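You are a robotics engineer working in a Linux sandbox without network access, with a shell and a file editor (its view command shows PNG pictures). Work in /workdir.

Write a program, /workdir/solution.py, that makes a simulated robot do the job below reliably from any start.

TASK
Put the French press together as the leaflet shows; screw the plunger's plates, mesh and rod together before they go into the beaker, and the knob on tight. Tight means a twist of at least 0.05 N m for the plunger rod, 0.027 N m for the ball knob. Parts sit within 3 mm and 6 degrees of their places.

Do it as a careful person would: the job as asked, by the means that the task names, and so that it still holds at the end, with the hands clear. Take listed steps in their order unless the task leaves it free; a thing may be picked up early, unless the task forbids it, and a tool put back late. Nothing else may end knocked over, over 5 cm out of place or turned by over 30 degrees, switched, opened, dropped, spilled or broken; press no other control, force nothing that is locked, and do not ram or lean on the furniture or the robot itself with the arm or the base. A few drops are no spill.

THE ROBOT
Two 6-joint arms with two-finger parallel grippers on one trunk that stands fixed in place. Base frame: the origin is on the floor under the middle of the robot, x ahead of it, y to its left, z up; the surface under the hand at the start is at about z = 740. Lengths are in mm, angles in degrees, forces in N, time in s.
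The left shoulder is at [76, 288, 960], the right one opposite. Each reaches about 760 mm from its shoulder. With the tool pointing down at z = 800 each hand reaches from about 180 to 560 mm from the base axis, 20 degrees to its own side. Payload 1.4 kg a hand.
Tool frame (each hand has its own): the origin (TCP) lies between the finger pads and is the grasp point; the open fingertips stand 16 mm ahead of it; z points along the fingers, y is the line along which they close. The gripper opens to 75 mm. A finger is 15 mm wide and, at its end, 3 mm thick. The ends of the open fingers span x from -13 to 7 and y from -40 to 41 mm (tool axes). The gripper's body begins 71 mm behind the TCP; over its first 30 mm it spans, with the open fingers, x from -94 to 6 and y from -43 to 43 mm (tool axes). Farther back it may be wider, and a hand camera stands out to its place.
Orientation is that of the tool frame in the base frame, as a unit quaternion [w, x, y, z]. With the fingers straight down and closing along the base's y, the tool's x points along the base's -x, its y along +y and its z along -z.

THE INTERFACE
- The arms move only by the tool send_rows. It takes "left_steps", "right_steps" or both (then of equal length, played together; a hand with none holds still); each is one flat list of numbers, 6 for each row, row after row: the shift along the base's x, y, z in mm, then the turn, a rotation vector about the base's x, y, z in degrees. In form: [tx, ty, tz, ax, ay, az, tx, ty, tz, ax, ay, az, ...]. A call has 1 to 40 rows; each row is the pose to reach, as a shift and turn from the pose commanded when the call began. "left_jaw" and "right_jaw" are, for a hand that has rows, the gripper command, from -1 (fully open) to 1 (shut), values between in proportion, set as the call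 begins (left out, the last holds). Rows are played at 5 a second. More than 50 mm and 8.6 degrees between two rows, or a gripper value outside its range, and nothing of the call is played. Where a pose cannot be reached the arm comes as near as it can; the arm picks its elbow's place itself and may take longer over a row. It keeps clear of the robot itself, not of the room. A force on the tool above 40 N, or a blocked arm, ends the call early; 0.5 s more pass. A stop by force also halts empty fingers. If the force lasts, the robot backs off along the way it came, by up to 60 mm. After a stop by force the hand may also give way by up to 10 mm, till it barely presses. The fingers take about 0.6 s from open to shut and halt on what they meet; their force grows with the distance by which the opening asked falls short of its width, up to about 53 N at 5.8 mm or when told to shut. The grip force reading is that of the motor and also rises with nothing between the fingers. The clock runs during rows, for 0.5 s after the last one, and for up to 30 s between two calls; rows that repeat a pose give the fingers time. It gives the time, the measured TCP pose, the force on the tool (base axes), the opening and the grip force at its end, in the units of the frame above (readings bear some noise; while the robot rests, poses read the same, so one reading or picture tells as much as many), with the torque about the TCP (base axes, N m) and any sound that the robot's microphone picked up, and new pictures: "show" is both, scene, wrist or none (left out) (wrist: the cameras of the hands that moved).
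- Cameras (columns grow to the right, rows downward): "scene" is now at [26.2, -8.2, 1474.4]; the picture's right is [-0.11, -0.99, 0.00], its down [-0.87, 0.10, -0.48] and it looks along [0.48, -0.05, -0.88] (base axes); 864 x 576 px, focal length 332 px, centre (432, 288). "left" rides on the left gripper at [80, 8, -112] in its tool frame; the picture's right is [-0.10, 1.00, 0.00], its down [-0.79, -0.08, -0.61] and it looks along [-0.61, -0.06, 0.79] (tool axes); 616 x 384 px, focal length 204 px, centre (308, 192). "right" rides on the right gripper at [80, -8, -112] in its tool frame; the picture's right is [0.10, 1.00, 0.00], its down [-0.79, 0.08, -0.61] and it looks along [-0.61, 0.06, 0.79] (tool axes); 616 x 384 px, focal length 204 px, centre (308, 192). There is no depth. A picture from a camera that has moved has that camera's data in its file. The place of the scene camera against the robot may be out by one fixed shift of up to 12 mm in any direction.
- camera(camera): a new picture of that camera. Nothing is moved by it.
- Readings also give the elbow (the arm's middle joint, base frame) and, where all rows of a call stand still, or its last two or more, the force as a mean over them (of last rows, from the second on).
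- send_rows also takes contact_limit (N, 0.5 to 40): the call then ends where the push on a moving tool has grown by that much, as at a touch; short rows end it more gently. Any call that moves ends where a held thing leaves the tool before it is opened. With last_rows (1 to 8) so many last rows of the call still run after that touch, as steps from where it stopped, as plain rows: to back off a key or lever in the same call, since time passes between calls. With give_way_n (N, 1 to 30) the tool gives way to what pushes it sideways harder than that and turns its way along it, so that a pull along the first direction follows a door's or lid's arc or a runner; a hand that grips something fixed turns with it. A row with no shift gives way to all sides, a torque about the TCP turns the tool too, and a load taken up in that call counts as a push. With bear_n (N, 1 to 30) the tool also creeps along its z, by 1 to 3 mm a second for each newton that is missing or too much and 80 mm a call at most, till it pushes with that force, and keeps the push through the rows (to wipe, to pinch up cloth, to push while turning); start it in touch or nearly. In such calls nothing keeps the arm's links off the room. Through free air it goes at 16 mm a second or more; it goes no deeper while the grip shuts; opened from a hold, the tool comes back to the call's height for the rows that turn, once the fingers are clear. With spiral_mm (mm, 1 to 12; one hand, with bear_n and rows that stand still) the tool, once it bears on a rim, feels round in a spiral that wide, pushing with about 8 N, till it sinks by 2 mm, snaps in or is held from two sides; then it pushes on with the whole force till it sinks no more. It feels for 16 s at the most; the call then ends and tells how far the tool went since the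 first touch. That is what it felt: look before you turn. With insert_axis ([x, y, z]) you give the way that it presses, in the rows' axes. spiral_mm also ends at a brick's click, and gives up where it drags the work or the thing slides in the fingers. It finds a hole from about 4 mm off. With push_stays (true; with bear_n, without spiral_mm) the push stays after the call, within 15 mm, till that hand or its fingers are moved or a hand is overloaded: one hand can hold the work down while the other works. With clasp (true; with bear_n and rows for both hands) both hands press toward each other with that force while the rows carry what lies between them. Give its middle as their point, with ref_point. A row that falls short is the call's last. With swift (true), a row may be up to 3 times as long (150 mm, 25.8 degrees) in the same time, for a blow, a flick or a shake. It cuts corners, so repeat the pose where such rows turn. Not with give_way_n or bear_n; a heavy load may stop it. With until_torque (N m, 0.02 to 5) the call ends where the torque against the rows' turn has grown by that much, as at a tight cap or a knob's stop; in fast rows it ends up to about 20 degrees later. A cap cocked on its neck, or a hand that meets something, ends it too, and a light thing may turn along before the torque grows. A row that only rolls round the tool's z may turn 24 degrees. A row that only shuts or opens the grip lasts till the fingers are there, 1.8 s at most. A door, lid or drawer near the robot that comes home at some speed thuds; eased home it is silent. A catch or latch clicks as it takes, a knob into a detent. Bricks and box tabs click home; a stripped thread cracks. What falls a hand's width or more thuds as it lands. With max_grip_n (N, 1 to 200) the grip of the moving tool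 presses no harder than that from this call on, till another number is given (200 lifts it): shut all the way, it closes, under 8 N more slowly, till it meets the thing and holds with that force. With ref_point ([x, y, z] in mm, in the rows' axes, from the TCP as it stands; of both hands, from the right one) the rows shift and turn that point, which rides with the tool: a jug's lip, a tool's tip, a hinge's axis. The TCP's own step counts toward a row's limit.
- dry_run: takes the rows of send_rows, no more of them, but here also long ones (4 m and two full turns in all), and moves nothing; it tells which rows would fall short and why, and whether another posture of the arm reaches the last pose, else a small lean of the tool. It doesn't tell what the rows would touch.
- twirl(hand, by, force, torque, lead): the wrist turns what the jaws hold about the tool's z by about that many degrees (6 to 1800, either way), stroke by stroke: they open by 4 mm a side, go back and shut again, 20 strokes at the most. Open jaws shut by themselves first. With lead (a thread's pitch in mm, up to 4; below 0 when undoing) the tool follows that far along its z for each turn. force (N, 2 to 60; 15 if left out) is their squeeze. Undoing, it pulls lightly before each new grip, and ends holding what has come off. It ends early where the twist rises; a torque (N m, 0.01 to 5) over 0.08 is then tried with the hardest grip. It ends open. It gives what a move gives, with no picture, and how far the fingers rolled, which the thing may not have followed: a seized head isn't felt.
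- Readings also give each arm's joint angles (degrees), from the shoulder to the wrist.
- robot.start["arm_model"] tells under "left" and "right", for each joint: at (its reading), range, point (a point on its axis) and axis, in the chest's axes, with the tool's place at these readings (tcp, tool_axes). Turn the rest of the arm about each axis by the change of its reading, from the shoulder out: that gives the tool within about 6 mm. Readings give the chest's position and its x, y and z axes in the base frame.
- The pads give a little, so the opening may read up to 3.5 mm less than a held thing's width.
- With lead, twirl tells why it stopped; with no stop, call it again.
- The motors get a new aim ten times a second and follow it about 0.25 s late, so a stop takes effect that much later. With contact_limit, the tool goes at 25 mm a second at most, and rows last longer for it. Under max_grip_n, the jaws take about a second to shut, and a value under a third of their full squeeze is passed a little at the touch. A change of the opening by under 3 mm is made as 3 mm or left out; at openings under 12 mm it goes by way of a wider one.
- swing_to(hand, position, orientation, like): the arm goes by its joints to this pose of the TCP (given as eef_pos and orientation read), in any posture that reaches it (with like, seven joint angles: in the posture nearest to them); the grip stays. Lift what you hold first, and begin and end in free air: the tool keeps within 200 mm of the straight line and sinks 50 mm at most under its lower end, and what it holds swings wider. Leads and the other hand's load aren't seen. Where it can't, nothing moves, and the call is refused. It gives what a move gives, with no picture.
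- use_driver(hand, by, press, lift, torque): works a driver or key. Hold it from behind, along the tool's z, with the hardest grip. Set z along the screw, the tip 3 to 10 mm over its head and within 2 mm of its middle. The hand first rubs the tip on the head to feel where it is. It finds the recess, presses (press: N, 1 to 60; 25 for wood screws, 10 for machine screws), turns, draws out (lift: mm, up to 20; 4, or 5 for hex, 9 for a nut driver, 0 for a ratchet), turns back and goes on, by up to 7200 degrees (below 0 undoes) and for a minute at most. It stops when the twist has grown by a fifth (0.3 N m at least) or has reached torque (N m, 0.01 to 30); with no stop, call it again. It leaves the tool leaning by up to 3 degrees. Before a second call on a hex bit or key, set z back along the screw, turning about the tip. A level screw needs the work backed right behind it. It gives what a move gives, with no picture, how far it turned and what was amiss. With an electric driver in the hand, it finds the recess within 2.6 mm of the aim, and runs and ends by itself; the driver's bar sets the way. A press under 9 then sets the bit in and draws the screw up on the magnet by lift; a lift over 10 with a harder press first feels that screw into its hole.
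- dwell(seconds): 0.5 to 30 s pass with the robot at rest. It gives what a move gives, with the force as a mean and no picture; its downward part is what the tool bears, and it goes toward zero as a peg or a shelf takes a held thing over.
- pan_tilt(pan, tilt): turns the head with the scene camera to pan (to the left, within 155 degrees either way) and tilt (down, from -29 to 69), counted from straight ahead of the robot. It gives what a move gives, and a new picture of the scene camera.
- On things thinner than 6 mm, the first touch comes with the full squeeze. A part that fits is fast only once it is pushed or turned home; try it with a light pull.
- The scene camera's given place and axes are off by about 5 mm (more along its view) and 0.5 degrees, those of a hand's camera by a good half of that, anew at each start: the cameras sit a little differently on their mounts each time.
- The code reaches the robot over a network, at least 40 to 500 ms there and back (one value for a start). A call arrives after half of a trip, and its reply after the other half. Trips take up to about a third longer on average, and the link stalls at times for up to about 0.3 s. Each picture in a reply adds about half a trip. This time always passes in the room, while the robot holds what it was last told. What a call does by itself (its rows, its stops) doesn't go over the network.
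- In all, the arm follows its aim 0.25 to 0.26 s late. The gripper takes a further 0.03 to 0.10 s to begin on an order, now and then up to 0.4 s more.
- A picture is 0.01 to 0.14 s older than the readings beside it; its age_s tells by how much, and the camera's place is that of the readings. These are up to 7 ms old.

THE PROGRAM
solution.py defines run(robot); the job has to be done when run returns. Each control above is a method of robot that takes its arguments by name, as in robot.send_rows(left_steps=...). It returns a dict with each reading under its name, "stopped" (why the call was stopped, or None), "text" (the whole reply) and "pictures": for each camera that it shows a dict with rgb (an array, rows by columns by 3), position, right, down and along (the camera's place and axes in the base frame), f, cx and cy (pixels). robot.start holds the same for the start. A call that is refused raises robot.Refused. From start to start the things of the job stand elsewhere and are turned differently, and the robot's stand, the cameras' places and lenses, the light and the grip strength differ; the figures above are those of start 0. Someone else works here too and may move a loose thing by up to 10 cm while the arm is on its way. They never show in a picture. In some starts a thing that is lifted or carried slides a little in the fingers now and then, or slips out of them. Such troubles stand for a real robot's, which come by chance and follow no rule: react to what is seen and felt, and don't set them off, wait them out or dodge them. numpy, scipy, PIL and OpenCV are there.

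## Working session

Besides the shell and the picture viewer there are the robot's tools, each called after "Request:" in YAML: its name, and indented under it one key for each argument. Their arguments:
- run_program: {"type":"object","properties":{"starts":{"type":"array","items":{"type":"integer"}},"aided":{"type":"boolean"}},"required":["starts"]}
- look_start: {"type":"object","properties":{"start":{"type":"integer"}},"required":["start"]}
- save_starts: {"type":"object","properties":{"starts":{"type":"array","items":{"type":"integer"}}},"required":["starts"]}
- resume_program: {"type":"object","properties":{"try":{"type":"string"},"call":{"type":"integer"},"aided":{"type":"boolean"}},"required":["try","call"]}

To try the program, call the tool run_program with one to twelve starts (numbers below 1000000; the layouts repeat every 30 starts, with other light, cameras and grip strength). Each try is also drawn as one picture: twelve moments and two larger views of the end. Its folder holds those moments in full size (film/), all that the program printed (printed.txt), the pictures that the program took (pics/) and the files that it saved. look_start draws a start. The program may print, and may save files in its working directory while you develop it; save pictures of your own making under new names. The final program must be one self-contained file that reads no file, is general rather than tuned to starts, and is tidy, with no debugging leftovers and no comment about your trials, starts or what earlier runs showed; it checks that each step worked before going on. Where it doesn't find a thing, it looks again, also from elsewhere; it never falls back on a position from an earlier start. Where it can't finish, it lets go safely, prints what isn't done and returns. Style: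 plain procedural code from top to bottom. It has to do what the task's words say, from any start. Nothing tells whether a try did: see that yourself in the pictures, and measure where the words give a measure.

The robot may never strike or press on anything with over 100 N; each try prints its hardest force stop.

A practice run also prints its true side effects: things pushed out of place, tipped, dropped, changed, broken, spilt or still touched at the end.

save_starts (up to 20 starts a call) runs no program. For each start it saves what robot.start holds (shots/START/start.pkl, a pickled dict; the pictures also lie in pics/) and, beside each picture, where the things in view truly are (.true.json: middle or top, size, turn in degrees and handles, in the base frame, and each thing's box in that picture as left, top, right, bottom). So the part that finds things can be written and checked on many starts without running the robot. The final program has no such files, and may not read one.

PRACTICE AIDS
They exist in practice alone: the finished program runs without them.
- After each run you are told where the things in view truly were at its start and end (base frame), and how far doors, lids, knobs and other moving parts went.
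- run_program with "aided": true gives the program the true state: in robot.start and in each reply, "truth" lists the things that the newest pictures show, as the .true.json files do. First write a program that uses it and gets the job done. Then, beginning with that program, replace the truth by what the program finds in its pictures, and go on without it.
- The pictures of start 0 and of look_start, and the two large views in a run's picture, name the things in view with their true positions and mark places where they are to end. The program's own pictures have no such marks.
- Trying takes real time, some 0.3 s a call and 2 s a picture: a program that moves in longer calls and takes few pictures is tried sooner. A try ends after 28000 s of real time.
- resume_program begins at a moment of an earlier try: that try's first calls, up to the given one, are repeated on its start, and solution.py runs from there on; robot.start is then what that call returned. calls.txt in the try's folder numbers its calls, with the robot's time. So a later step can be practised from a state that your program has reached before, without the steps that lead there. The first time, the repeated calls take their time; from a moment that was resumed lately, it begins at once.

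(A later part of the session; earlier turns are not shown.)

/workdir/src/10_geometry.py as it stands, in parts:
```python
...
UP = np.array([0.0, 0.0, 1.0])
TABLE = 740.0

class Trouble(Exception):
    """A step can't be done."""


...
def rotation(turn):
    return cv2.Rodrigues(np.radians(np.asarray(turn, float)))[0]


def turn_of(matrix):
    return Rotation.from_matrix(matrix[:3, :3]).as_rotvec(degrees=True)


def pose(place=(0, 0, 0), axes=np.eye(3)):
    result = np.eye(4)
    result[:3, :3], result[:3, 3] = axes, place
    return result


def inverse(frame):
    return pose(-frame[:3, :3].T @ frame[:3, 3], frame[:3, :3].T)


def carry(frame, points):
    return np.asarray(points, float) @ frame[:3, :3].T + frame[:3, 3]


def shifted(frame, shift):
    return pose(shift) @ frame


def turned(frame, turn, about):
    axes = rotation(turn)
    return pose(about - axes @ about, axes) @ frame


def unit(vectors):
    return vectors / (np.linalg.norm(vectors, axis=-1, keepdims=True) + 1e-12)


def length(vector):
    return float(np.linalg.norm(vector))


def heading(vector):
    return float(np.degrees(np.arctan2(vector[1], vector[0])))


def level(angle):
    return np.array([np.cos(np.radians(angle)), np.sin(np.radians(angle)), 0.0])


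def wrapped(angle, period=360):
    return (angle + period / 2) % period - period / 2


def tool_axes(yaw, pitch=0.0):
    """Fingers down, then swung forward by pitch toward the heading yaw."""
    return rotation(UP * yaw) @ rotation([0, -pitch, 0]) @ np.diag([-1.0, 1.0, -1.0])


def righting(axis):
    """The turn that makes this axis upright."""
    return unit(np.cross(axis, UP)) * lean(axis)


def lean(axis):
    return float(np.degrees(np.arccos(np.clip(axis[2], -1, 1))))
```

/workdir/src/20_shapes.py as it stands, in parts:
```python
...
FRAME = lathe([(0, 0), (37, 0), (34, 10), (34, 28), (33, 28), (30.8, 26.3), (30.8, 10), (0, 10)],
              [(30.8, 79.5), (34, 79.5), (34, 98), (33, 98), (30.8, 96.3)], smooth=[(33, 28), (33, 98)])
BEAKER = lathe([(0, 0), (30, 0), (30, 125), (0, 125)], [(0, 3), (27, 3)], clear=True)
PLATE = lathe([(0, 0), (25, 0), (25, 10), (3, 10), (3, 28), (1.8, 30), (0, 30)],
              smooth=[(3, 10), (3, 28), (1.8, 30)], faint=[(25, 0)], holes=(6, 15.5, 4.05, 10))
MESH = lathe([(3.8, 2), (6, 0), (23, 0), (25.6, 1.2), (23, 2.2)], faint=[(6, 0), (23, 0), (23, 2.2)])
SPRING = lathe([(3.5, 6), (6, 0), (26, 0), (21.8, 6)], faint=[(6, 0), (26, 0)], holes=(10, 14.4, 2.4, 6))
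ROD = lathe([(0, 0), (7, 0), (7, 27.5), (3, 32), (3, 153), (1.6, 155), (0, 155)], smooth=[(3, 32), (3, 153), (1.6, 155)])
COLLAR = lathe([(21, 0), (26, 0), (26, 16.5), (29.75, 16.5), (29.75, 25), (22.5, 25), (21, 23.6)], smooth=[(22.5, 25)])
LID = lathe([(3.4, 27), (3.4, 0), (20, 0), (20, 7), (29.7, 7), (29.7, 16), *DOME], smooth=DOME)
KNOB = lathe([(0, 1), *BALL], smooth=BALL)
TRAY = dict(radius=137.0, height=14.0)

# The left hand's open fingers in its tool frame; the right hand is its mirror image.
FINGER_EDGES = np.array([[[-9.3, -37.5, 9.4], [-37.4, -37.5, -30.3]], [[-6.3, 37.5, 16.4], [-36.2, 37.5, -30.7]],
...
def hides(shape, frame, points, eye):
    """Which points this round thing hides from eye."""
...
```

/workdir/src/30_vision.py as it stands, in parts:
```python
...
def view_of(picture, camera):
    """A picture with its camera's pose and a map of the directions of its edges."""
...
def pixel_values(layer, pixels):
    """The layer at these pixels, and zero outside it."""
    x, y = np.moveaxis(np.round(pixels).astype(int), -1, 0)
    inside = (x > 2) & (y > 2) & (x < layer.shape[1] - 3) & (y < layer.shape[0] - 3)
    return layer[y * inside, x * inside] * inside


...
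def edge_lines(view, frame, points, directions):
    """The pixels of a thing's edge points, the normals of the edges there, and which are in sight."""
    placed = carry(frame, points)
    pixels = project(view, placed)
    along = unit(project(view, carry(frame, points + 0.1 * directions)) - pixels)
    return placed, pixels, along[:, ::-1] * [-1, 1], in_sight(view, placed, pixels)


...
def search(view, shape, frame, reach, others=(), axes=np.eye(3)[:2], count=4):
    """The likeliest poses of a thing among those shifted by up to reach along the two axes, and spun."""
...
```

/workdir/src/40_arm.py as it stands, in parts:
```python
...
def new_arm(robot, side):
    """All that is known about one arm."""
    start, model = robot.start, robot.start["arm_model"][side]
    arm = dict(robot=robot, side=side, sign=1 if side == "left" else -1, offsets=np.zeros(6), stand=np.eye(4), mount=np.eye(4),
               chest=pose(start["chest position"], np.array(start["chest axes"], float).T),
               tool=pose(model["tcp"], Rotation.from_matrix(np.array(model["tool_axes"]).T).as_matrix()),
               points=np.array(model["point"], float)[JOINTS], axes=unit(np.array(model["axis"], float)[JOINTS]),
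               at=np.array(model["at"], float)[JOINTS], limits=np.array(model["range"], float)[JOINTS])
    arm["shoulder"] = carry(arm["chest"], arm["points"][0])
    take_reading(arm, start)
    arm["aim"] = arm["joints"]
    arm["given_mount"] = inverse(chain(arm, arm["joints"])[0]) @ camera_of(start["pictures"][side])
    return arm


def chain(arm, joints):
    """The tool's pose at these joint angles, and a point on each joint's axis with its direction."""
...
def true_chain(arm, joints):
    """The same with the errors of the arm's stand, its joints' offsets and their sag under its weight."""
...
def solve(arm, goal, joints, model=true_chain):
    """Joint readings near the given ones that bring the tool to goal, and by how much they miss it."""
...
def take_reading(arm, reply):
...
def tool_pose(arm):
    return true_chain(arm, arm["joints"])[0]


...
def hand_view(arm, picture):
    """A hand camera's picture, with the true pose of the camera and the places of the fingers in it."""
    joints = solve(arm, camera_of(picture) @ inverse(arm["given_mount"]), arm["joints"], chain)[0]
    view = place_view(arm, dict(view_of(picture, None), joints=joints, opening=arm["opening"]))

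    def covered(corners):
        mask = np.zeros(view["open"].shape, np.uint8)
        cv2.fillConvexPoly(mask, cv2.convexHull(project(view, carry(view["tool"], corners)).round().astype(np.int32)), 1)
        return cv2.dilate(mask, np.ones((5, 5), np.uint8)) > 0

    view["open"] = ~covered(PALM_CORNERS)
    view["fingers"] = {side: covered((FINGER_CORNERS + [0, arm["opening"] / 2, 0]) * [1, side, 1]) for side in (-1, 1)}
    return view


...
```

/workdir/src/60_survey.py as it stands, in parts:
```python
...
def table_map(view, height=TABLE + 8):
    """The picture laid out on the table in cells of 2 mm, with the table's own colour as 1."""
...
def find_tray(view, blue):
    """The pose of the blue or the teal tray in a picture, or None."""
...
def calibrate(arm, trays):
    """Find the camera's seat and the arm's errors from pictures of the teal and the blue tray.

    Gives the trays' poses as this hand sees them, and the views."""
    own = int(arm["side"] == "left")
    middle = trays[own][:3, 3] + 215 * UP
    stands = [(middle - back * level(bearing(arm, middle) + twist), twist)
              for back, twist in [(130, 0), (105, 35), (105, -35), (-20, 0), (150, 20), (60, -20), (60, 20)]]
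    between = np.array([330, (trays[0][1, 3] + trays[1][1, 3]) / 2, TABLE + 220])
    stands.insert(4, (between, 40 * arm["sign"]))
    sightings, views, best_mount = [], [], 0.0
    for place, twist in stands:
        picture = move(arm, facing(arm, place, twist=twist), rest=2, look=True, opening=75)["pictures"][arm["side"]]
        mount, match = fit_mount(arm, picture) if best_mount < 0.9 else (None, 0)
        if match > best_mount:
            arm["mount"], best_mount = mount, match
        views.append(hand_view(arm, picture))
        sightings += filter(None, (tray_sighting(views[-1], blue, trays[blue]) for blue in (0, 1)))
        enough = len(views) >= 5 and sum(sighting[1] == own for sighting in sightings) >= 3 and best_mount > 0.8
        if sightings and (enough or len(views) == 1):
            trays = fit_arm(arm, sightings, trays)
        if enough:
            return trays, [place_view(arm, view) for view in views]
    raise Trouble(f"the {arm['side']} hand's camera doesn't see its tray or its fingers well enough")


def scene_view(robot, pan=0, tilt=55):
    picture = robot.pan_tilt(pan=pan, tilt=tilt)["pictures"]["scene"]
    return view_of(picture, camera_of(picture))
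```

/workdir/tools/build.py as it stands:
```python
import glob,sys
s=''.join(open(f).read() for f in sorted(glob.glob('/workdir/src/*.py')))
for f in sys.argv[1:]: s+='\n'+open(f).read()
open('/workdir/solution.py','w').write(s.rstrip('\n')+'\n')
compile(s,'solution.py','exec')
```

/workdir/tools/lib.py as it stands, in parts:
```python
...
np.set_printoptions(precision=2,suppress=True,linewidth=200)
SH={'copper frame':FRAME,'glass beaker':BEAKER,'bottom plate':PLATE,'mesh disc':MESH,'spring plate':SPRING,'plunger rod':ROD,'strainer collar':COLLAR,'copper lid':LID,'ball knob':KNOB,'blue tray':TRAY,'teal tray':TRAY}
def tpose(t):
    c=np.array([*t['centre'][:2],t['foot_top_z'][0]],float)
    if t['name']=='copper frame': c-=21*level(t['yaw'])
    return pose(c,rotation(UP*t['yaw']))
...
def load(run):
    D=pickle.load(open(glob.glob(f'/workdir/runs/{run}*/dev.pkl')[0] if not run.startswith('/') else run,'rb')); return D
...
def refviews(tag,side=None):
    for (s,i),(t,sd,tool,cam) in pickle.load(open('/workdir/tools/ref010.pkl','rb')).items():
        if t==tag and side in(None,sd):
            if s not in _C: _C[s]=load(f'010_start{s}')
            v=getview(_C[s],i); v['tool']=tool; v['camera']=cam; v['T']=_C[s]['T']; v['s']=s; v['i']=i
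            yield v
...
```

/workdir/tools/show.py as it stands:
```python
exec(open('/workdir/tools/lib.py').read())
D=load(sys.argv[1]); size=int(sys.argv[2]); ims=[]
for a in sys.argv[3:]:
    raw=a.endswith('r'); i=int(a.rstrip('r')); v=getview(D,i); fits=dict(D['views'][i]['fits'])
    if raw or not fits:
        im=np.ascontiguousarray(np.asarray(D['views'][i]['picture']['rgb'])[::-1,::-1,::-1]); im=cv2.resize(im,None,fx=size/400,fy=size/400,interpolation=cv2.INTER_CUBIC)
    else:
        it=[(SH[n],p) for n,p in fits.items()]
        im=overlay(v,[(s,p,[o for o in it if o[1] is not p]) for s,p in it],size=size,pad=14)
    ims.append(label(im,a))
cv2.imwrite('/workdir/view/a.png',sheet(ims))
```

View /workdir/view/a.png

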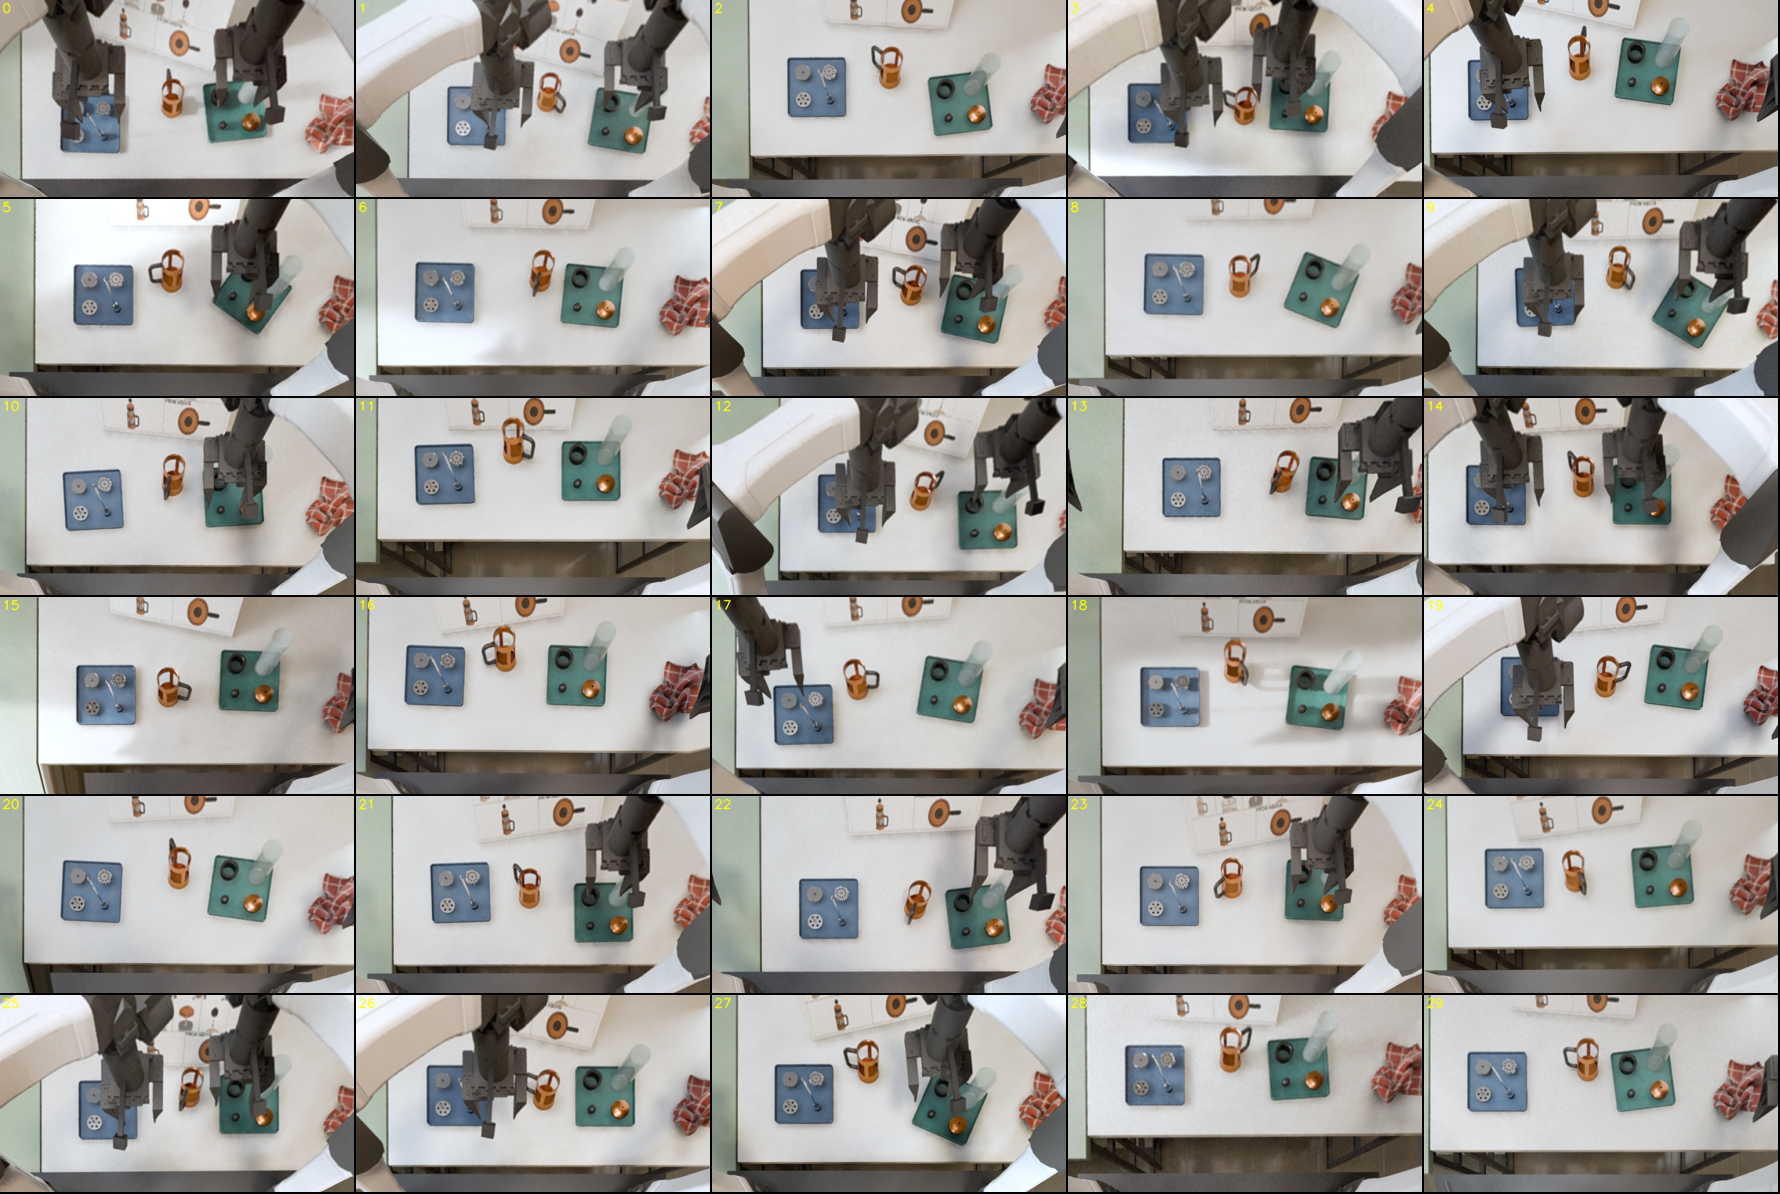

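```bash
cd /workdir && cp -r src /tmp/src_ctx3 && python3 - <<'E'
import re
def sub(f,a,b,n=1):
    s=open(f).read(); assert s.count(a)>=1,(f,a); open(f,'w').write(s.replace(a,b) if n==0 else s.replace(a,b,n))
sub('src/20_shapes.py','''TRAY = dict(radius=137.0, height=14.0)
''','''TRAY = dict(radius=137.0, height=14.0)
HANDLE = np.array([[38, 0, 90], [60, 0, 90], [73, 0, 79], [73, 0, 33], [60, 0, 22], [38, 0, 22]], float)  # its middle line
''')
E
cat > src/50_motion.py <<'E'


# ---------------------------------------------------------------- moving

def send(arm, path, opening=None, look=False, **options):
    """Send the arm through these joint readings. Gives a view at the end, if asked for."""
    side = arm["side"]
    if opening is not None:
        options[side + "_jaw"] = float(np.clip(1 - opening / 37.5, -1, 1))
    for first in range(0, len(path), 40):
        part, start = path[first:first + 40], chain(arm, arm["aim"])[0]
        goals = [chain(arm, joints)[0] for joints in part]
        rows = [np.r_[goal[:3, 3] - start[:3, 3], turn_of(goal @ inverse(start))] for goal in goals]
        reply = arm["robot"].send_rows(**{side + "_steps": np.round(rows, 3).ravel().tolist()}, **options,
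                                       show="wrist" if look and first + 40 >= len(path) else "none")
        take_reading(arm, reply)
        arm["aim"] = arm["joints"] if reply["stopped"] or "out of reach" in reply["text"] else part[-1]
        if reply["stopped"]:
            raise Mishap(f"the {side} arm was stopped: {reply['stopped']}")
    if look:
        picture = reply.get("pictures", {}).get(side)
        return hand_view(arm, picture) if picture else look_now(arm)


def look_now(arm):
    return hand_view(arm, arm["robot"].camera(camera=arm["side"])["pictures"][arm["side"]])


def aim_pose(arm):
    return true_chain(arm, arm["aim"])[0]


def between(start, goal, step):
    """Poses on the straight way from start to goal, at most step and 7 degrees apart."""
    shift, turn = goal[:3, 3] - start[:3, 3], turn_of(goal @ inverse(start))
    count = int(np.ceil(max(length(shift) / step, length(turn) / 7, 1)))
    return [shifted(turned(start, turn * share, start[:3, 3]), shift * share) for share in np.arange(1, count + 1) / count]


def move(arm, *goals, step=36.0, rest=1, **options):
    """Take the tool along straight lines through these poses, and rest for some rows."""
    path = [arm["aim"]]
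    for start, goal in zip([aim_pose(arm), *goals], goals):
        for waypoint in between(start, goal, step):
            joints, miss = solve(arm, waypoint, path[-1])
            if miss > 25:
                raise Mishap(f"the {arm['side']} hand doesn't reach {np.round(waypoint[:3, 3])}")
            pieces = len(between(chain(arm, path[-1])[0], chain(arm, joints)[0], 42))
            path += list(np.linspace(path[-1], joints, pieces + 1)[1:])
    return send(arm, path[1:] + path[-1:] * rest, **options)


def shift_hand(arm, shift, **options):
    return move(arm, shifted(aim_pose(arm), shift), **options)


def set_fingers(arm, opening, **options):
    return send(arm, [arm["aim"]] * 3, opening=opening, **options)


def steer(arm, point, target, near):
    """Nudge the tool till this point of it is at target by the readings."""
    for _ in range(4):
        miss = target - carry(tool_pose(arm), point)
        if length(miss * [1, 1, 0.5]) < near:
            return
        shift_hand(arm, miss * (0.9 if length(miss) > 4 else 0.7), step=10)


def lower(arm, point, target, step, push=5.5):
    """Take this point of the tool straight down to target. Tells how far above it something stopped it.

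    It stops where the aim has gone push mm farther than the tool; the soft arm then presses with some 0.7 N a mm."""
    pressed = 0.0
    while True:
        miss = target - carry(tool_pose(arm), point)
        if miss[2] > -0.7 or pressed > push:
            return -miss[2]
        drop = min(step, 0.3 - miss[2]) if pressed < 2 else min(step, 3.0)
        shift_hand(arm, [*np.clip(0.7 * miss[:2], -1.5, 1.5), -drop], step=4)
        pressed = max(0.0, pressed + drop - (target - carry(tool_pose(arm), point) - miss)[2] - 0.2)


# ---------------------------------------------------------------- reaching and keeping clear

def bearing(arm, place):
    """The heading from the shoulder to a place."""
    return heading(np.asarray(place) - arm["shoulder"])


def reaches(arm, goal, spare=8.0):
    """Whether the tool can take this pose, and one a little higher and farther out."""
    toward = bearing(arm, goal[:3, 3])
    joints = np.array([-arm["sign"] * toward, 25, 80, 60, 90, 0])
    joints, miss = solve(arm, shifted(goal, spare * (level(toward) + UP)), joints)
    return miss < 0.1 and np.all(np.abs(joints[:, None] - arm["limits"]) > 2)


def within_reach(arm, goal):
    """This pose of the tool, pitched away from the shoulder as far as it takes to reach it."""
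    for pitch in range(0, 57, 3):
        pitched = turned(goal, -pitch * level(bearing(arm, goal[:3, 3]) + 90), goal[:3, 3])
        if reaches(arm, pitched):
            return pitched
    raise Mishap(f"the {arm['side']} hand doesn't reach {np.round(goal[:3, 3])}")


def facing(arm, place, twist=0.0):
    """The tool's pose at a place, facing away from the shoulder but for a twist."""
    return within_reach(arm, pose(place, tool_axes(bearing(arm, place) + twist)))


def posts_of(part, frame=None):
    """Upright cylinders round a part: rows of x, y, foot, top and radius."""
    frame, shape = part["pose"] if frame is None else frame, part["shape"]
    rings = [((0, 0, 0), shape["radius"])] + [((60, 0, 0), 20)] * (shape is FRAME)
    return np.array([[*carry(frame, foot), frame[2, 3] + shape["height"], radius] for foot, radius in rings])


def hand_posts(arm, tool, opening):
    """The same round the fingers, the gripper's body and the camera."""
    half, side = opening / 2, 8 * arm["sign"]
    balls = np.array([[0, half + 2, 10, 8], [-8, half + 6, -12, 14], [-12, half + 11, -42, 19], [-45, half + 11, -45, 15],
                      [-5, 52, -66, 14], [-45, 52, -66, 14], [-80, 52, -66, 16], [-80, 18, -66, 16], [-5, 18, -66, 14]])
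    balls = np.vstack([balls, balls * [1, -1, 1, 1], [[45, side / 2, -107, 14], [88, side, -118, 24]]])
    centres, radii = carry(tool, balls[:, :3]), balls[:, 3]
    return np.c_[centres[:, :2], centres[:, 2] - radii, centres[:, 2] + radii, radii]


def room(posts, things):
    """The least gap between these cylinders and the things, beside or above them."""
    others = np.vstack([[[0, 0, 0, 0, 0]]] + [posts_of(thing) for thing in things])
    beside = np.linalg.norm(posts[:, None, :2] - others[:, :2], axis=2) - posts[:, None, 4] - others[:, 4]
    return np.maximum(beside, posts[:, None, 2] - others[:, 3]).min()


def travel(arm, goal, things, load=None, **options):
    """Go up, across and down to goal, so that the hand and its load pass over the things."""
    start = aim_pose(arm)
    opening = max(arm["opening"], options.get("opening", 0))
    for height in np.arange(max(start[2, 3], goal[2, 3]), 1150, 10):
        ends = [shifted(end, UP * (height - end[2, 3])) for end in (start, goal)]
        posts = [hand_posts(arm, tool, opening) for tool in [ends[0], *between(*ends, 12)]]
        if load:
            posts += [posts_of(load, tool @ load["in_hand"]) for tool in between(*ends, 12)]
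        if room(np.vstack(posts), things) > 14:
            break
    rise = [within_reach(arm, ends[0])] if height > start[2, 3] + 1 else []
    across = [within_reach(arm, ends[1])] if height > goal[2, 3] + 1 else []
    return move(arm, *rise, *across, goal, step=28.0 if load else 36.0, **options)


def park(arm):
    """Bring the empty hand up and out to its own side."""
    now = aim_pose(arm)
    rise = [facing(arm, [now[0, 3], now[1, 3], 975])] if now[2, 3] < 975 else []
    move(arm, *rise, facing(arm, [270, 470 * arm["sign"], 985]), opening=75)
E
python3 - <<'E'
def sub(f,a,b):
    s=open(f).read(); assert s.count(a)==1,(f,a); open(f,'w').write(s.replace(a,b))
sub('/workdir/src/10_geometry.py','''class Trouble(Exception):
    """A step can't be done."""
''','''class Mishap(Exception):
    """Something went wrong in a step."""
''')
sub('/workdir/src/60_survey.py','raise Trouble','raise Mishap')
sub('/workdir/src/60_survey.py','''    between = np.array([330, (trays[0][1, 3] + trays[1][1, 3]) / 2, TABLE + 220])
    stands.insert(4, (between, 40 * arm["sign"]))''','''    stands.insert(4, (np.array([330, (trays[0][1, 3] + trays[1][1, 3]) / 2, TABLE + 220]), 40 * arm["sign"]))''')
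sub('/workdir/src/60_survey.py','''        picture = move(arm, facing(arm, place, twist=twist), rest=2, look=True, opening=75)["pictures"][arm["side"]]
''','''        picture = move(arm, facing(arm, place, twist), rest=2, look=True, opening=75)["picture"]
''')
sub('/workdir/src/40_arm.py','''dict(view_of(picture, None), joints=joints, opening=arm["opening"])''','''dict(view_of(picture, None), picture=picture, joints=joints, opening=arm["opening"])''')
E
cat > src/65_finding.py <<'E'


# ---------------------------------------------------------------- the parts, and where they are

STANDING = [20, 20, 1.0, 0.05, 0.05, 5]
IN_HAND = [2, 2, 1.0, 0.5, 0.5, 2]


def new_part(name, shape, floor, plain, grip, depth, width, squeeze, aside=0.0):
    """A part that starts with its foot floor above the table; in a picture at least the share plain of its edges shows.

    It is gripped at the height grip, aside from its axis and depth beyond the TCP, where it has this width."""
    return dict(name=name, shape=shape, floor=floor, plain=plain, grip=grip, depth=depth, width=width, squeeze=squeeze,
                aside=aside, pose=None, in_hand=None, stack=None)


def spot(part, height):
    return carry(part["pose"], UP * height)


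def bodies(parts):
    return [(part["shape"], part["pose"]) for part in parts]


def apart_from(job, *parts):
    """The known parts that are neither these nor joined to them."""
    return [part for part in job["parts"] if part["pose"] is not None and all(part["stack"] is not other["stack"] for other in parts)]


def put_at(part, frame):
    """Note a part's new pose; what is joined to it has gone along."""
    if part["pose"] is not None:
        motion = frame @ inverse(part["pose"])
        for other in part["stack"]:
            other["pose"] = motion @ other["pose"]
    part["pose"] = frame


def covering(part, *others):
    """What may hide some of a part: the things joined to it, and these others with theirs."""
    return bodies([member for group in (part, *others) for member in group["stack"] if member is not part])


def see_standing(view, part, reach, *others):
    """Renew a standing part's pose from a view. Tells whether it is there."""
    frame, match, _ = locate(view, part["shape"], part["pose"], reach, STANDING, covering(part, *others))
    if match > part["plain"]:
        put_at(part, frame)
    return match > part["plain"]


def see_held(view, part, *others):
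    """Renew a held part's pose from a view. Tells whether it is there."""
    put_at(part, view["tool"] @ part["in_hand"])
    frame, match, _ = fit(view, part["shape"], part["pose"], IN_HAND, covering(part, *others), (4, 3, 2, 1.5, 1.5))
    if match > part["plain"]:
        put_at(part, frame)
        part["in_hand"] = inverse(view["tool"]) @ frame
    return match > part["plain"]


def face_handle(part, views):
    """Turn the frame's pose so that its x points along the handle, whose outline the views show."""
    line = np.vstack([np.linspace(a, b, int(length(b - a) / 4), endpoint=False) for a, b in zip(HANDLE, HANDLE[1:])])
    directions = unit(np.gradient(line, axis=0))
    frames = [pose(part["pose"][:3, 3], rotation(UP * angle)) for angle in range(0, 360, 4)]
    scores = np.zeros(len(frames))
    for view in views:
        for k, frame in enumerate(frames):
            eye = view["camera"][:3, 3]
            across = 5.5 * unit(np.cross(directions, carry(inverse(frame), eye) - line))
            placed, pixels, normals, seen = edge_lines(view, frame, np.vstack([line + across, line - across]), np.vstack([directions] * 2))
            match = (pixel_values(view["field"], pixels) * (normals[:, 0] - 1j * normals[:, 1]) ** 2).real
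            scores[k] += np.sum((match - 0.3) * (seen & ~hides(FRAME, frame, placed, eye)))
    part["pose"] = frames[scores.argmax()]


def find(job, part, views, centre, reach):
    """Search several views for a part that stands within reach of centre. Tells whether it was found."""
    shape, others = part["shape"], apart_from(job, part)
    floor = TABLE + part["floor"] if part["pose"] is None else part["pose"][2, 3]
    tried, best, best_score = [], None, part["plain"]
    for view in views:
        for candidate in search(view, shape, pose([*centre[:2], floor]), reach, count=5):
            if room(posts_of(part, candidate)[:1], others) < -8 or any(length((candidate - old)[:2, 3]) < 5 for old in tried):
                continue
            tried.append(candidate)
            frames, matches, counts = zip(*[locate(other, shape, candidate, 4, STANDING, bodies(others)) for other in views])
            weights = np.array(counts) / (max(counts) + 1)
            weights = np.minimum(2 * weights, 1) * (np.array(counts) > 12)
            score = weights @ matches / max(weights.sum(), 2)
            if score > best_score:
                best, best_score = frames[np.argmax(weights * matches)], score
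    if best is not None:
        put_at(part, best)
        if shape is FRAME:
            face_handle(part, views)
    return best is not None


def look_for(job, arm, part, centre, reach, load=None):
    """Look round a place from above, and from more and more sides, till the part is found."""
    views = []
    for back, left, twist in [(90, 0, 25), (90, 0, -25), (150, 0, 0), (20, 0, 0), (70, 110, 0), (70, -110, 0)]:
        toward = bearing(arm, centre)
        place = np.r_[centre[:2], TABLE + 235] - back * level(toward) + left * level(toward + 90)
        radius = length((place - arm["shoulder"])[:2])
        place += (np.clip(radius, 200, 500) - radius) * level(bearing(arm, place))
        views.append(travel(arm, facing(arm, place, twist), apart_from(job, *filter(None, [load])), load, rest=2, look=True))
        if len(views) >= 2 and find(job, part, views, centre, reach * (1 if len(views) < 5 else 1.7)):
            return
    raise Mishap(f"the {part['name']} is not to be seen")
E
cat > src/70_skills.py <<'E'


# ---------------------------------------------------------------- taking, aiming and setting down

def planned_hold(part, pitch, side=1):
    """The pose that a part will have in a hand that takes it with this pitch."""
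    axes = tool_axes(0, pitch)
    return inverse(pose([0, side * part["aside"], part["grip"]] - axes @ [-2, 0, part["depth"]], axes))


def holding(in_hand, yaw, place):
    """The pose of a tool that faces yaw and holds its load upright, with the foot at place."""
    up = in_hand[:3, 2]
    forward = unit(np.cross([0, 1, 0], up))
    axes = rotation(UP * yaw) @ np.array([forward, np.cross(up, forward), up])
    return pose(place - axes @ in_hand[:3, 3], axes)


def best_stance(arm, holds, place, rise, opening, things):
    """Of these holds, the first that reaches from place up by rise, and a yaw at which the hand has room."""
    options = []
    for twist in (0, 15, -15, 30, -30, 45, -45, 60, -60, 80, -80):
        yaw = bearing(arm, place) + twist
        for hold in holds:
            tool = holding(hold, yaw, place)
            if reaches(arm, shifted(tool, UP * rise)) and reaches(arm, tool):
                gap = room(hand_posts(arm, tool, opening), things)
                if gap > 14:
                    return hold, yaw
                options.append((gap - abs(twist) / 30, hold, yaw))
                break
    if not options or max(option[0] for option in options) < -4:
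        raise Mishap(f"the {arm['side']} hand can't get at {np.round(place)}")
    return max(options, key=lambda option: option[0])[1:]


def holds_for(arm, part, highest, side=1):
    """The ways to hold a part, by rising pitch, in which the hand can bring its foot to the place highest."""
    holds = [planned_hold(part, pitch, side) for pitch in range(0, 52, 3)]
    while holds and not reaches(arm, holding(holds[0], bearing(arm, highest), highest)):
        holds.pop(0)
    return holds


def come_down_on(job, arm, part, holds, opening):
    """Bring the open fingers round a part, looking on the way. Tells whether it was where it had been seen."""
    hold, yaw = best_stance(arm, holds, spot(part, 0), 60, opening, apart_from(job, part))
    above = holding(hold, yaw, spot(part, 60))
    if not see_standing(travel(arm, above, apart_from(job), opening=opening, rest=2, look=True), part, 16):
        return False
    if not see_standing(move(arm, holding(hold, yaw, spot(part, 34 if part["grip"] > 50 else 18)), rest=2, look=True), part, 4):
        return False
    goal = holding(hold, yaw, spot(part, 0))
    shift_hand(arm, goal[:3, 3] - tool_pose(arm)[:3, 3], step=8)
    steer(arm, np.zeros(3), goal[:3, 3], 1.0)
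    return see_standing(look_now(arm), part, 3)


def take(job, arm, part, highest, side=1):
    """Grip a part so that its foot can be brought to the place highest, and see how it lies in the hand."""
    opening = min(75, part["width"] + 32)
    for _ in range(4):
        if come_down_on(job, arm, part, holds_for(arm, part, highest, side), opening):
            part["in_hand"] = inverse(tool_pose(arm)) @ part["pose"]
            part["in_hand"][1, 3] = -side * part["aside"]
            view = set_fingers(arm, 0, max_grip_n=part["squeeze"], look=True)
            if -4.5 < arm["opening"] - part["width"] < 3 and see_held(view, part):
                return
            set_fingers(arm, opening)
        shift_hand(arm, UP * 25, step=10)
        look_for(job, arm, part, spot(part, 0), 115)
    raise Mishap(f"the {part['name']} can't be gripped")


def lift(arm, load, height):
    steer(arm, np.zeros(3), tool_pose(arm)[:3, 3] + UP * 6, 4)
    if not see_held(shift_hand(arm, UP * (height - 6), step=10, look=True), load):
        raise Mishap(f"the {load['name']} didn't come along")


def align(arm, load, tip, guide, target):
    """Bring the point at height tip of the load to target, given from the foot of the standing part guide."""
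    for _ in range(5):
        view = look_now(arm)
        if not see_held(view, load, guide):
            raise Mishap(f"the {load['name']} isn't seen in the hand")
        see_standing(view, guide, 3, load)
        goal = spot(guide, 0) + target
        if lean(load["pose"][:3, 2]) > 1.2:
            move(arm, turned(aim_pose(arm), righting(load["pose"][:3, 2]), spot(load, tip)))
        elif length((goal - spot(load, tip)) * [1, 1, 0.4]) < 0.9:
            return
        steer(arm, carry(load["in_hand"], UP * tip), goal, 0.7)


def bring(job, arm, load, tip, guide, mouth, seat):
    """Carry the load to above the part guide, turned so that the hand has room down to where it will sit."""
    for _ in range(3):
        yaw = best_stance(arm, [load["in_hand"]], spot(guide, seat), mouth - tip - seat + 10, 75, apart_from(job, load, guide))[1]
        ahead = within_reach(arm, holding(load["in_hand"], yaw, spot(guide, mouth - tip + 25) + 30 * level(yaw)))
        view = travel(arm, ahead, apart_from(job, load), load, rest=2, look=True)
        see_held(view, load)
        if see_standing(view, guide, 16, load):
            move(arm, holding(load["in_hand"], yaw, spot(guide, mouth - tip + 10)), step=10)
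            return yaw
        look_for(job, arm, guide, spot(guide, 0), 115, load)
    raise Mishap(f"the {guide['name']} isn't where it was seen")


def thread_on(arm, load, tip, guide, mouth, depth, yaw):
    """Lower the load's point at height tip through the mouth of guide to this depth; where it catches, try beside."""
    for ahead, left in [(0, 0), (0, 0), (1.4, 0), (-1.4, 0), (0, 1.4), (0, -1.4), (2.6, 0), (-2.6, 0), (1.5, 1.8), (-1.5, 1.8),
                        (1.5, -1.8), (-1.5, -1.8)]:
        beside = ahead * level(yaw) + left * level(yaw + 90)
        align(arm, load, tip, guide, beside + UP * (mouth + 4))
        if lower(arm, carry(load["in_hand"], UP * tip), spot(guide, mouth - depth) + beside, 3) < depth - 3:
            return
        steer(arm, carry(load["in_hand"], UP * tip), spot(guide, mouth + 6), 2)
    raise Mishap(f"the {load['name']} doesn't go onto the {guide['name']}")


def let_go(arm, load, rise):
    """Take the push off, open the fingers and rise. Gives a view from there."""
    lag = (aim_pose(arm) - tool_pose(arm))[2, 3]
    shift_hand(arm, UP * max(0.0, -lag - 2))
    set_fingers(arm, min(75, load["width"] + 16))
    return shift_hand(arm, UP * rise, step=10, rest=2, look=True)


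def join(load, guide, seat):
    """Note that the load now sits on guide, with its foot seat above that part's foot."""
    put_at(load, pose(spot(guide, seat), rotation(UP * heading(load["pose"][:2, 0]))))
    stack = guide["stack"] + load["stack"]
    for part in stack:
        part["stack"] = stack
E
cat > src/80_job.py <<'E'


# ---------------------------------------------------------------- the job

def survey(robot):
    """Calibrate both arms and find the trays and all parts."""
    parts = [new_part("frame", FRAME, 0, 0.4, 89, 5, 4, 200, 32.4), new_part("beaker", BEAKER, 4, 0.28, 113, 4, 60, 25),
             new_part("bottom plate", PLATE, 4, 0.55, 5, 10, 50, 30), new_part("mesh", MESH, 16, 0.55, 1, 9, 51.5, 30),
             new_part("spring plate", SPRING, 16, 0.5, 3, 10, 52, 30), new_part("rod", ROD, 4, 0.42, 125, 0, 6, 200),
             new_part("collar", COLLAR, 4, 0.4, 21, 12, 59.5, 25), new_part("lid", LID, 4, 0.5, 12, 10, 59.5, 25),
             new_part("knob", KNOB, 4, 0.55, 12.5, 6, 26.7, 25)]
    for part in parts:
        part["stack"] = [part]
    job = dict(parts=parts, left=new_arm(robot, "left"), right=new_arm(robot, "right"), **{part["name"]: part for part in parts})
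    park(job["left"])
    park(job["right"])
    for pan, tilt in [(0, 55), (12, 48), (-12, 62), (0, 40)]:
        job["scene"] = scene_view(robot, pan, tilt)
        job["trays"] = [find_tray(job["scene"], blue) for blue in (0, 1)]
        if all(tray is not None for tray in job["trays"]):
            break
    else:
        raise Mishap("the two trays are not to be seen")
    for side, names in [("left", ["bottom plate", "spring plate", "rod", "mesh"]), ("right", ["collar", "lid", "knob", "beaker"])]:
        arm = job[side]
        job["trays"], views = calibrate(arm, job["trays"])
        centre = job["trays"][side == "left"][:3, 3]
        for name in names:
            if not find(job, job[name], views[:4], centre, 100):
                look_for(job, arm, job[name], centre, 130)
        if side == "left":
            park(arm)
    look_for(job, job["right"], job["frame"], (job["trays"][0] + job["trays"][1])[:3, 3] / 2, 140)
    return job


def work_place(job):
    """The free place on the table that is nearest to both shoulders."""
    places, colours, seen = table_map(job["scene"], TABLE)
    _, labels = cv2.connectedComponents((~seen | (colours.mean(2) < 0.5)).astype(np.uint8))
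    floor = np.isin(labels, labels[0][labels[0] > 0])
    free = 2 * cv2.distanceTransform((~floor).astype(np.uint8), cv2.DIST_L2, 5) > 80
    for tray in job["trays"]:
        free &= np.linalg.norm(np.maximum(np.abs(carry(inverse(tray), places)[..., :2]) - 100, 0), axis=2) > 58
    for part in apart_from(job, job["frame"]):
        free &= np.linalg.norm((places - spot(part, 0))[..., :2], axis=2) > part["shape"]["radius"] + 95
    left, right = (np.linalg.norm((places - job[side]["shoulder"])[..., :2], axis=2) for side in ("left", "right"))
    costs = np.where(free & (places[..., 0] > 300), np.maximum(right, left - 35), np.inf)
    return places[np.unravel_index(costs.argmin(), costs.shape)] if free.any() else spot(job["frame"], 0)


def fetch_frame(job):
    """Stand the frame where both hands can work above it."""
    frame, place = job["frame"], work_place(job)
    if length((place - spot(frame, 0))[:2]) < 25:
        return
    arm, other = sorted((job["left"], job["right"]), key=lambda arm: length(spot(frame, 0) - arm["shoulder"]))
    park(other)
    side = 1 if frame["pose"][:3, 0] @ level(bearing(arm, spot(frame, 0)) + 90) < 0 else -1
    take(job, arm, frame, place + UP * 40, side)
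    lift(arm, frame, 25)
    others = apart_from(job, frame)
    yaw = best_stance(arm, [frame["in_hand"]], place, 30, 36, others)[1]
    see_held(travel(arm, holding(frame["in_hand"], yaw, place + UP * 25), others, frame, look=True), frame)
    move(arm, holding(frame["in_hand"], yaw, place + UP * 8), step=8)
    lower(arm, frame["in_hand"][:3, 3], place - UP * 10, 3, 4)
    put_at(frame, pose(place, rotation(UP * heading((tool_pose(arm) @ frame["in_hand"])[:2, 0]))))
    if not see_standing(let_go(arm, frame, 55), frame, 12):
        raise Mishap("the frame doesn't stand where it was put")
    if arm is job["left"]:
        park(arm)


def seat_beaker(job):
    arm, beaker, frame = job["right"], job["beaker"], job["frame"]
    take(job, arm, beaker, spot(frame, 115))
    lift(arm, beaker, 30)
    yaw = bring(job, arm, beaker, 0, frame, 98, 10)
    thread_on(arm, beaker, 0, frame, 98, 10, yaw)
    lower(arm, beaker["in_hand"][:3, 3], spot(frame, 35), 12)
    short = lower(arm, beaker["in_hand"][:3, 3], spot(frame, 5), 4) - 5
    join(beaker, frame, 10)
    view = let_go(arm, beaker, 50)
    if short > 4 or not see_standing(view, frame, 6):
        raise Mishap("the beaker didn't go down into the frame")


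def stack_disc(job, disc, guide, mouth, seat):
    """Put the mesh or the spring plate on the bottom plate's stud, which ends mouth above the foot of guide."""
    arm = job["left"]
    take(job, arm, disc, spot(guide, mouth + 25))
    lift(arm, disc, 35)
    yaw = bring(job, arm, disc, 0, guide, mouth, seat)
    thread_on(arm, disc, 0, guide, mouth, 12, yaw)
    join(disc, guide, seat)
    if not see_standing(let_go(arm, disc, 50), disc, 3):
        raise Mishap(f"the {disc['name']} doesn't lie on the bottom plate")
E
cat > exp/e6.py <<'E'
def run(robot):
    job=survey(robot); log('place',work_place(job))
    for p in job['parts']: log(p['name'],p['pose'][:3,3],heading(p['pose'][:2,0]),truth(p['name']))
    fetch_frame(job); log('FRAME DONE')
    _D['verbose']=1
    seat_beaker(job); log('BEAKER DONE'); _D['verbose']=0
    park(job['right'])
    stack_disc(job,job['mesh'],job['bottom plate'],30,10); log('MESH DONE')
    stack_disc(job,job['spring plate'],job['mesh'],20,2); log('SPRING DONE')
    park(job['left'])
E
cat > tools/hooks.py <<'E'

# ================= DEV HOOKS =================
import pickle as _pk, time as _time, traceback as _tb, base64 as _b64, zlib as _zl, sys as _sys
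np.set_printoptions(precision=1,suppress=True,linewidth=220)
_LOG=open('log.txt','w'); _D=dict(T={},views=[],calls=0,t=0,last={},snap={}); _JOB={}
_NAMES={'frame':'copper frame','beaker':'glass beaker','mesh':'mesh disc','rod':'plunger rod','collar':'strainer collar','lid':'copper lid','knob':'ball knob'}
_SHAPES={'frame':FRAME,'beaker':BEAKER,'bottom plate':PLATE,'mesh':MESH,'spring plate':SPRING,'rod':ROD,'collar':COLLAR,'lid':LID,'knob':KNOB}
def log(*a): print(f"[{_D['calls']} {_D['t']:.0f}]",*[np.round(x,2) if isinstance(x,(float,np.floating)) else x for x in a],file=_LOG,flush=True)
class _P(_pk.Pickler):
    def persistent_id(s,o):
        if isinstance(o,_Wrap): return 'robot'
        if isinstance(o,dict):
            for n,sh in _SHAPES.items():
                if o is sh: return n
            if 'field' in o: return 'view'
def _snap():
    import io
    if _JOB:
        b=io.BytesIO(); _P(b).dump((_JOB['job'],_D['T'])); _D['snap'][_D['calls']]=_zl.compress(b.getvalue())
def restore(robot):
    import io
    class U(_pk.Unpickler):
        def persistent_load(s,i): return robot if i=='robot' else _SHAPES.get(i)
    job,T=U(io.BytesIO(_zl.decompress(_b64.b64decode(STATE)))).load(); _D['T']={**T,**_D['T']}; _JOB['job']=job
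    return job
class _Wrap:
    def __init__(s,r): s._r=r; s.start=r.start; s.Refused=r.Refused; s._t(r.start)
    def _t(s,r):
        for t in r.get('truth') or []: _D['T'][t['name']]=t
        if 't' in r: _D['t']=r['t']; _D['last']=r
    def __getattr__(s,n):
        def f(**k):
            _snap(); r=getattr(s._r,n)(**k); _D['calls']+=1; s._t(r)
            ex=[l for l in r['text'].split('\n') if not l.startswith(('t:','left_','right_','chest','head pan','taken'))and 'joints allow' not in l]
            if ex or r.get('stopped'): log('   >>',n,r.get('stopped'),ex)
            return r
        return f
def truth(n):
    t=_D['T'].get(_NAMES.get(n,n))
    if not t: return ''
    c=np.array([*t['centre'][:2],t['foot_top_z'][0]],float)
    if n=='frame': c-=21*level(t['yaw'])
    return f"{c[0]:.0f} {c[1]:.0f} {c[2]:.0f} t{t.get('tilt')} y{t.get('yaw'):.0f}"
_hand_view=hand_view
def hand_view(arm,picture):
    v=_hand_view(arm,picture); v['id']=len(_D['views'])
    _D['views'].append(dict(picture=picture,side=arm['side'],camera=v['camera'],tool=v['tool'],opening=v['opening'],joints=v['joints'],call=_D['calls'],T=dict(_D['T']),fits=[],open=np.packbits(v['open']),fingers={k:np.packbits(m) for k,m in v['fingers'].items()}))
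    return v
_calibrate=calibrate
def calibrate(arm,trays):
    trays,views=_calibrate(arm,trays)
    for v in views: _D['views'][v['id']].update(camera=v['camera'],tool=v['tool'])
    log('cal',arm['side'],arm['offsets'],arm['mount'][:3,3],len(views)); return trays,views
_run=run
def run(robot):
    t0=_time.time()
    try: _run(_Wrap(robot))
    except Exception: log(_tb.format_exc()); print(_tb.format_exc()[-200:])
    finally:
        log('real',_time.time()-t0,'cpu',_time.process_time()); _D.pop('last'); _pk.dump(_D,open('dev.pkl','wb'))
_fit=fit; _FITS=[]
def fit(*a,**k): r=_fit(*a,**k); _FITS.append(r); return r
_locate=locate
def locate(*a,**k): r=_locate(*a,**k); _FITS.append(r); return r
def _seen(fn,held):
    def f(view,part,*a,**k):
        _FITS.clear(); ok=fn(view,part,*a,**k); fr,m,n=_FITS[-1]
        if 'id' in view: _D['views'][view['id']]['fits'].append((_NAMES.get(part['name'],part['name']),fr.copy(),held,m,n,bool(ok)))
        log('  v%s'%view.get('id'),'held' if held else 'stand',part['name'],fr[:3,3],'m',m,n,'' if ok else 'NO!',*(('in',part['in_hand'][:3,3],part['in_hand'][:2,2]*57.3,'lean',round(lean(fr[:3,2]),1),'op',view['opening']) if held else ('y',round(heading(fr[:2,0])))),'|',truth(part['name']))
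        return ok
    return f
see_standing=_seen(see_standing,False); see_held=_seen(see_held,True)
_find=find
def find(job,part,views,*a,**k):
    _JOB['job']=job; ok=_find(job,part,views,*a,**k); log('find',part['name'],ok,[v['id'] for v in views],part['pose'][:3,3] if ok else '','|',truth(part['name'])); return ok
_send=send
def send(arm,*g,**k):
    r=_send(arm,*g,**k)
    if _D.get('verbose'): log('      mv',tool_pose(arm)[:3,3],'lag',(aim_pose(arm)-tool_pose(arm))[:3,3],'F',arm['force'],'op',arm['opening'],_D['last'][arm['side']+'_grasp_force'])
    return r
def _logged(name):
    fn=globals()[name]
    def f(*a,**k):
        r=fn(*a,**k)
        if name=='best_stance': log(name,'pitch',round(lean(-r[0][:3,2])),'twist',round(r[1]-bearing(a[0],a[2])))
        else: log(name,*[x['name'] for x in a if isinstance(x,dict) and 'name' in x],'' if r is None or isinstance(r,dict) else r)
        return r
    globals()[name]=f
for _n in ('lower','take','best_stance','thread_on','let_go','stroke'):
    if _n in globals(): _logged(_n)
E
sed -i 's/fits=dict(D\[.views.\]\[i\]\[.fits.\])/fits={f[0]:f[1] for f in D["views"][i]["fits"]}/' tools/show.py
python3 tools/build.py exp/e6.py tools/hooks.py
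cat > /tmp/a.py <<'E'
exec(open('/workdir/tools/lib.py').read())
import time
for s in (25,11,18,22,9,12):
    parts=[new_part("copper frame", FRAME, 0, 0.4, 89, 5, 4, 200, 32.4), new_part("glass beaker", BEAKER, 4, 0.28, 113, 4, 60, 25),
             new_part("bottom plate", PLATE, 4, 0.55, 5, 10, 50, 30), new_part("mesh disc", MESH, 16, 0.55, 1, 9, 51.5, 30),
             new_part("spring plate", SPRING, 16, 0.5, 3, 10, 52, 30), new_part("plunger rod", ROD, 4, 0.42, 125, 0, 6, 200),
             new_part("strainer collar", COLLAR, 4, 0.4, 21, 12, 59.5, 25), new_part("copper lid", LID, 4, 0.5, 12, 10, 59.5, 25),
             new_part("ball knob", KNOB, 4, 0.55, 12.5, 6, 26.7, 25)]
    for p in parts: p['stack']=[p]
    job=dict(parts=parts,**{p['name']:p for p in parts}); out=[]; t0=time.time()
    for side,names,tr in (('left',['bottom plate','spring plate','plunger rod','mesh disc'],'blue tray'),('right',['strainer collar','copper lid','ball knob','glass beaker'],'teal tray')):
        V=[v for v in refviews('cal',side) if v['s']==s]; T=V[-1]['T']
        for n in names:
            ok=find(job,job[n],V[:4],np.array(T[tr]['centre']),100); out.append(f"{n[:8]} {length((job[n]['pose']-tpose(T[n]))[:3,3]):.1f}" if ok else n+' NO')
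    V=[v for t in ('spot','spot2') for v in refviews(t,'right') if v['s']==s]; n='copper frame'
    ok=find(job,job[n],V,(np.array(T['blue tray']['centre'])+T['teal tray']['centre'])/2,140)
    out.append(f"frame {length((job[n]['pose']-tpose(T[n]))[:3,3]):.1f} {wrapped(heading(job[n]['pose'][:2,0])-T[n]['yaw']):.0f}" if ok else 'frame NO')
    print(s,out,round(time.time()-t0))
E
python3 /tmp/a.py
```

```text
25 ['bottom p 0.2', 'spring p 0.6', 'plunger  0.5', 'mesh dis 1.2', 'strainer 1.0', 'copper l 2.1', 'ball kno 0.8', 'glass be 0.8', 'frame 1.3 1'] 31
11 ['bottom p 1.8', 'spring p 2.3', 'plunger  2.2', 'mesh dis 0.7', 'strainer 3.0', 'copper l 2.4', 'ball kno 1.4', 'glass be 2.2', 'frame NO'] 33
18 ['bottom p 2.9', 'spring p 0.7', 'plunger  1.5', 'mesh dis 90.4', 'strainer 3.0', 'copper l 1.9', 'ball kno 2.2', 'glass be 1.5', 'frame 1.0 -3'] 31
22 ['bottom p 1.8', 'spring p 0.8', 'plunger  0.8', 'mesh dis 90.9', 'strainer 0.7', 'copper l 1.4', 'ball kno 1.3', 'glass be 1.5', 'frame 1.9 1'] 32
9 ['bottom p 1.8', 'spring p 0.5', 'plunger  0.3', 'mesh dis 91.0', 'strainer 3.4', 'copper l 1.2', 'ball kno 3.0', 'glass be 2.0', 'frame 2.0 -4'] 31
12 ['bottom p 2.7', 'spring p 3.3', 'plunger  2.5', 'mesh dis 2.9', 'strainer 1.9', 'copper l 1.6', 'ball kno 0.9', 'glass be 1.3', 'frame 0.6 3'] 28
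```

```bash
cd /workdir && python3 - <<'E'
def sub(f,a,b):
    s=open(f).read(); assert s.count(a)==1,(f,a); open(f,'w').write(s.replace(a,b))
sub('src/65_finding.py','''        for candidate in search(view, shape, pose([*centre[:2], floor]), reach, count=5):
            if room(posts_of(part, candidate)[:1], others) < -8 or any(length((candidate - old)[:2, 3]) < 5 for old in tried):
                continue
            tried.append(candidate)
''','''        candidates = search(view, shape, pose([*centre[:2], floor]), reach, count=16)
        for candidate in [free for free in candidates if all(length((free - other["pose"])[:2, 3]) > 25 for other in others)][:4]:
            if any(length((candidate - old)[:2, 3]) < 5 for old in tried):
                continue
            tried.append(candidate)
''')
E
python3 /tmp/a.py; python3 tools/build.py exp/e6.py tools/hooks.py
```

```text
25 ['bottom p 0.2', 'spring p 0.6', 'plunger  0.5', 'mesh dis 1.2', 'strainer 1.0', 'copper l 2.1', 'ball kno 0.8', 'glass be 0.8', 'frame 1.3 1'] 26
11 ['bottom p 1.8', 'spring p 2.3', 'plunger  2.2', 'mesh dis 0.7', 'strainer 3.0', 'copper l 2.4', 'ball kno 1.4', 'glass be 2.1', 'frame NO'] 31
18 ['bottom p 2.9', 'spring p 0.7', 'plunger  1.5', 'mesh dis 0.9', 'strainer 1.2', 'copper l 1.9', 'ball kno 2.2', 'glass be 1.5', 'frame 1.0 -3'] 31
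22 ['bottom p 1.8', 'spring p 0.8', 'plunger  0.8', 'mesh dis 1.6', 'strainer 0.7', 'copper l 1.4', 'ball kno 1.3', 'glass be 1.5', 'frame 1.9 1'] 28
9 ['bottom p 1.8', 'spring p 0.5', 'plunger  0.3', 'mesh dis 0.6', 'strainer 3.4', 'copper l 1.2', 'ball kno 3.0', 'glass be 2.0', 'frame 2.0 -4'] 31
12 ['bottom p 2.7', 'spring p 3.3', 'plunger  2.5', 'mesh dis 2.9', 'strainer 1.9', 'copper l 1.6', 'ball kno 0.9', 'glass be 1.3', 'frame 0.6 3'] 28
```

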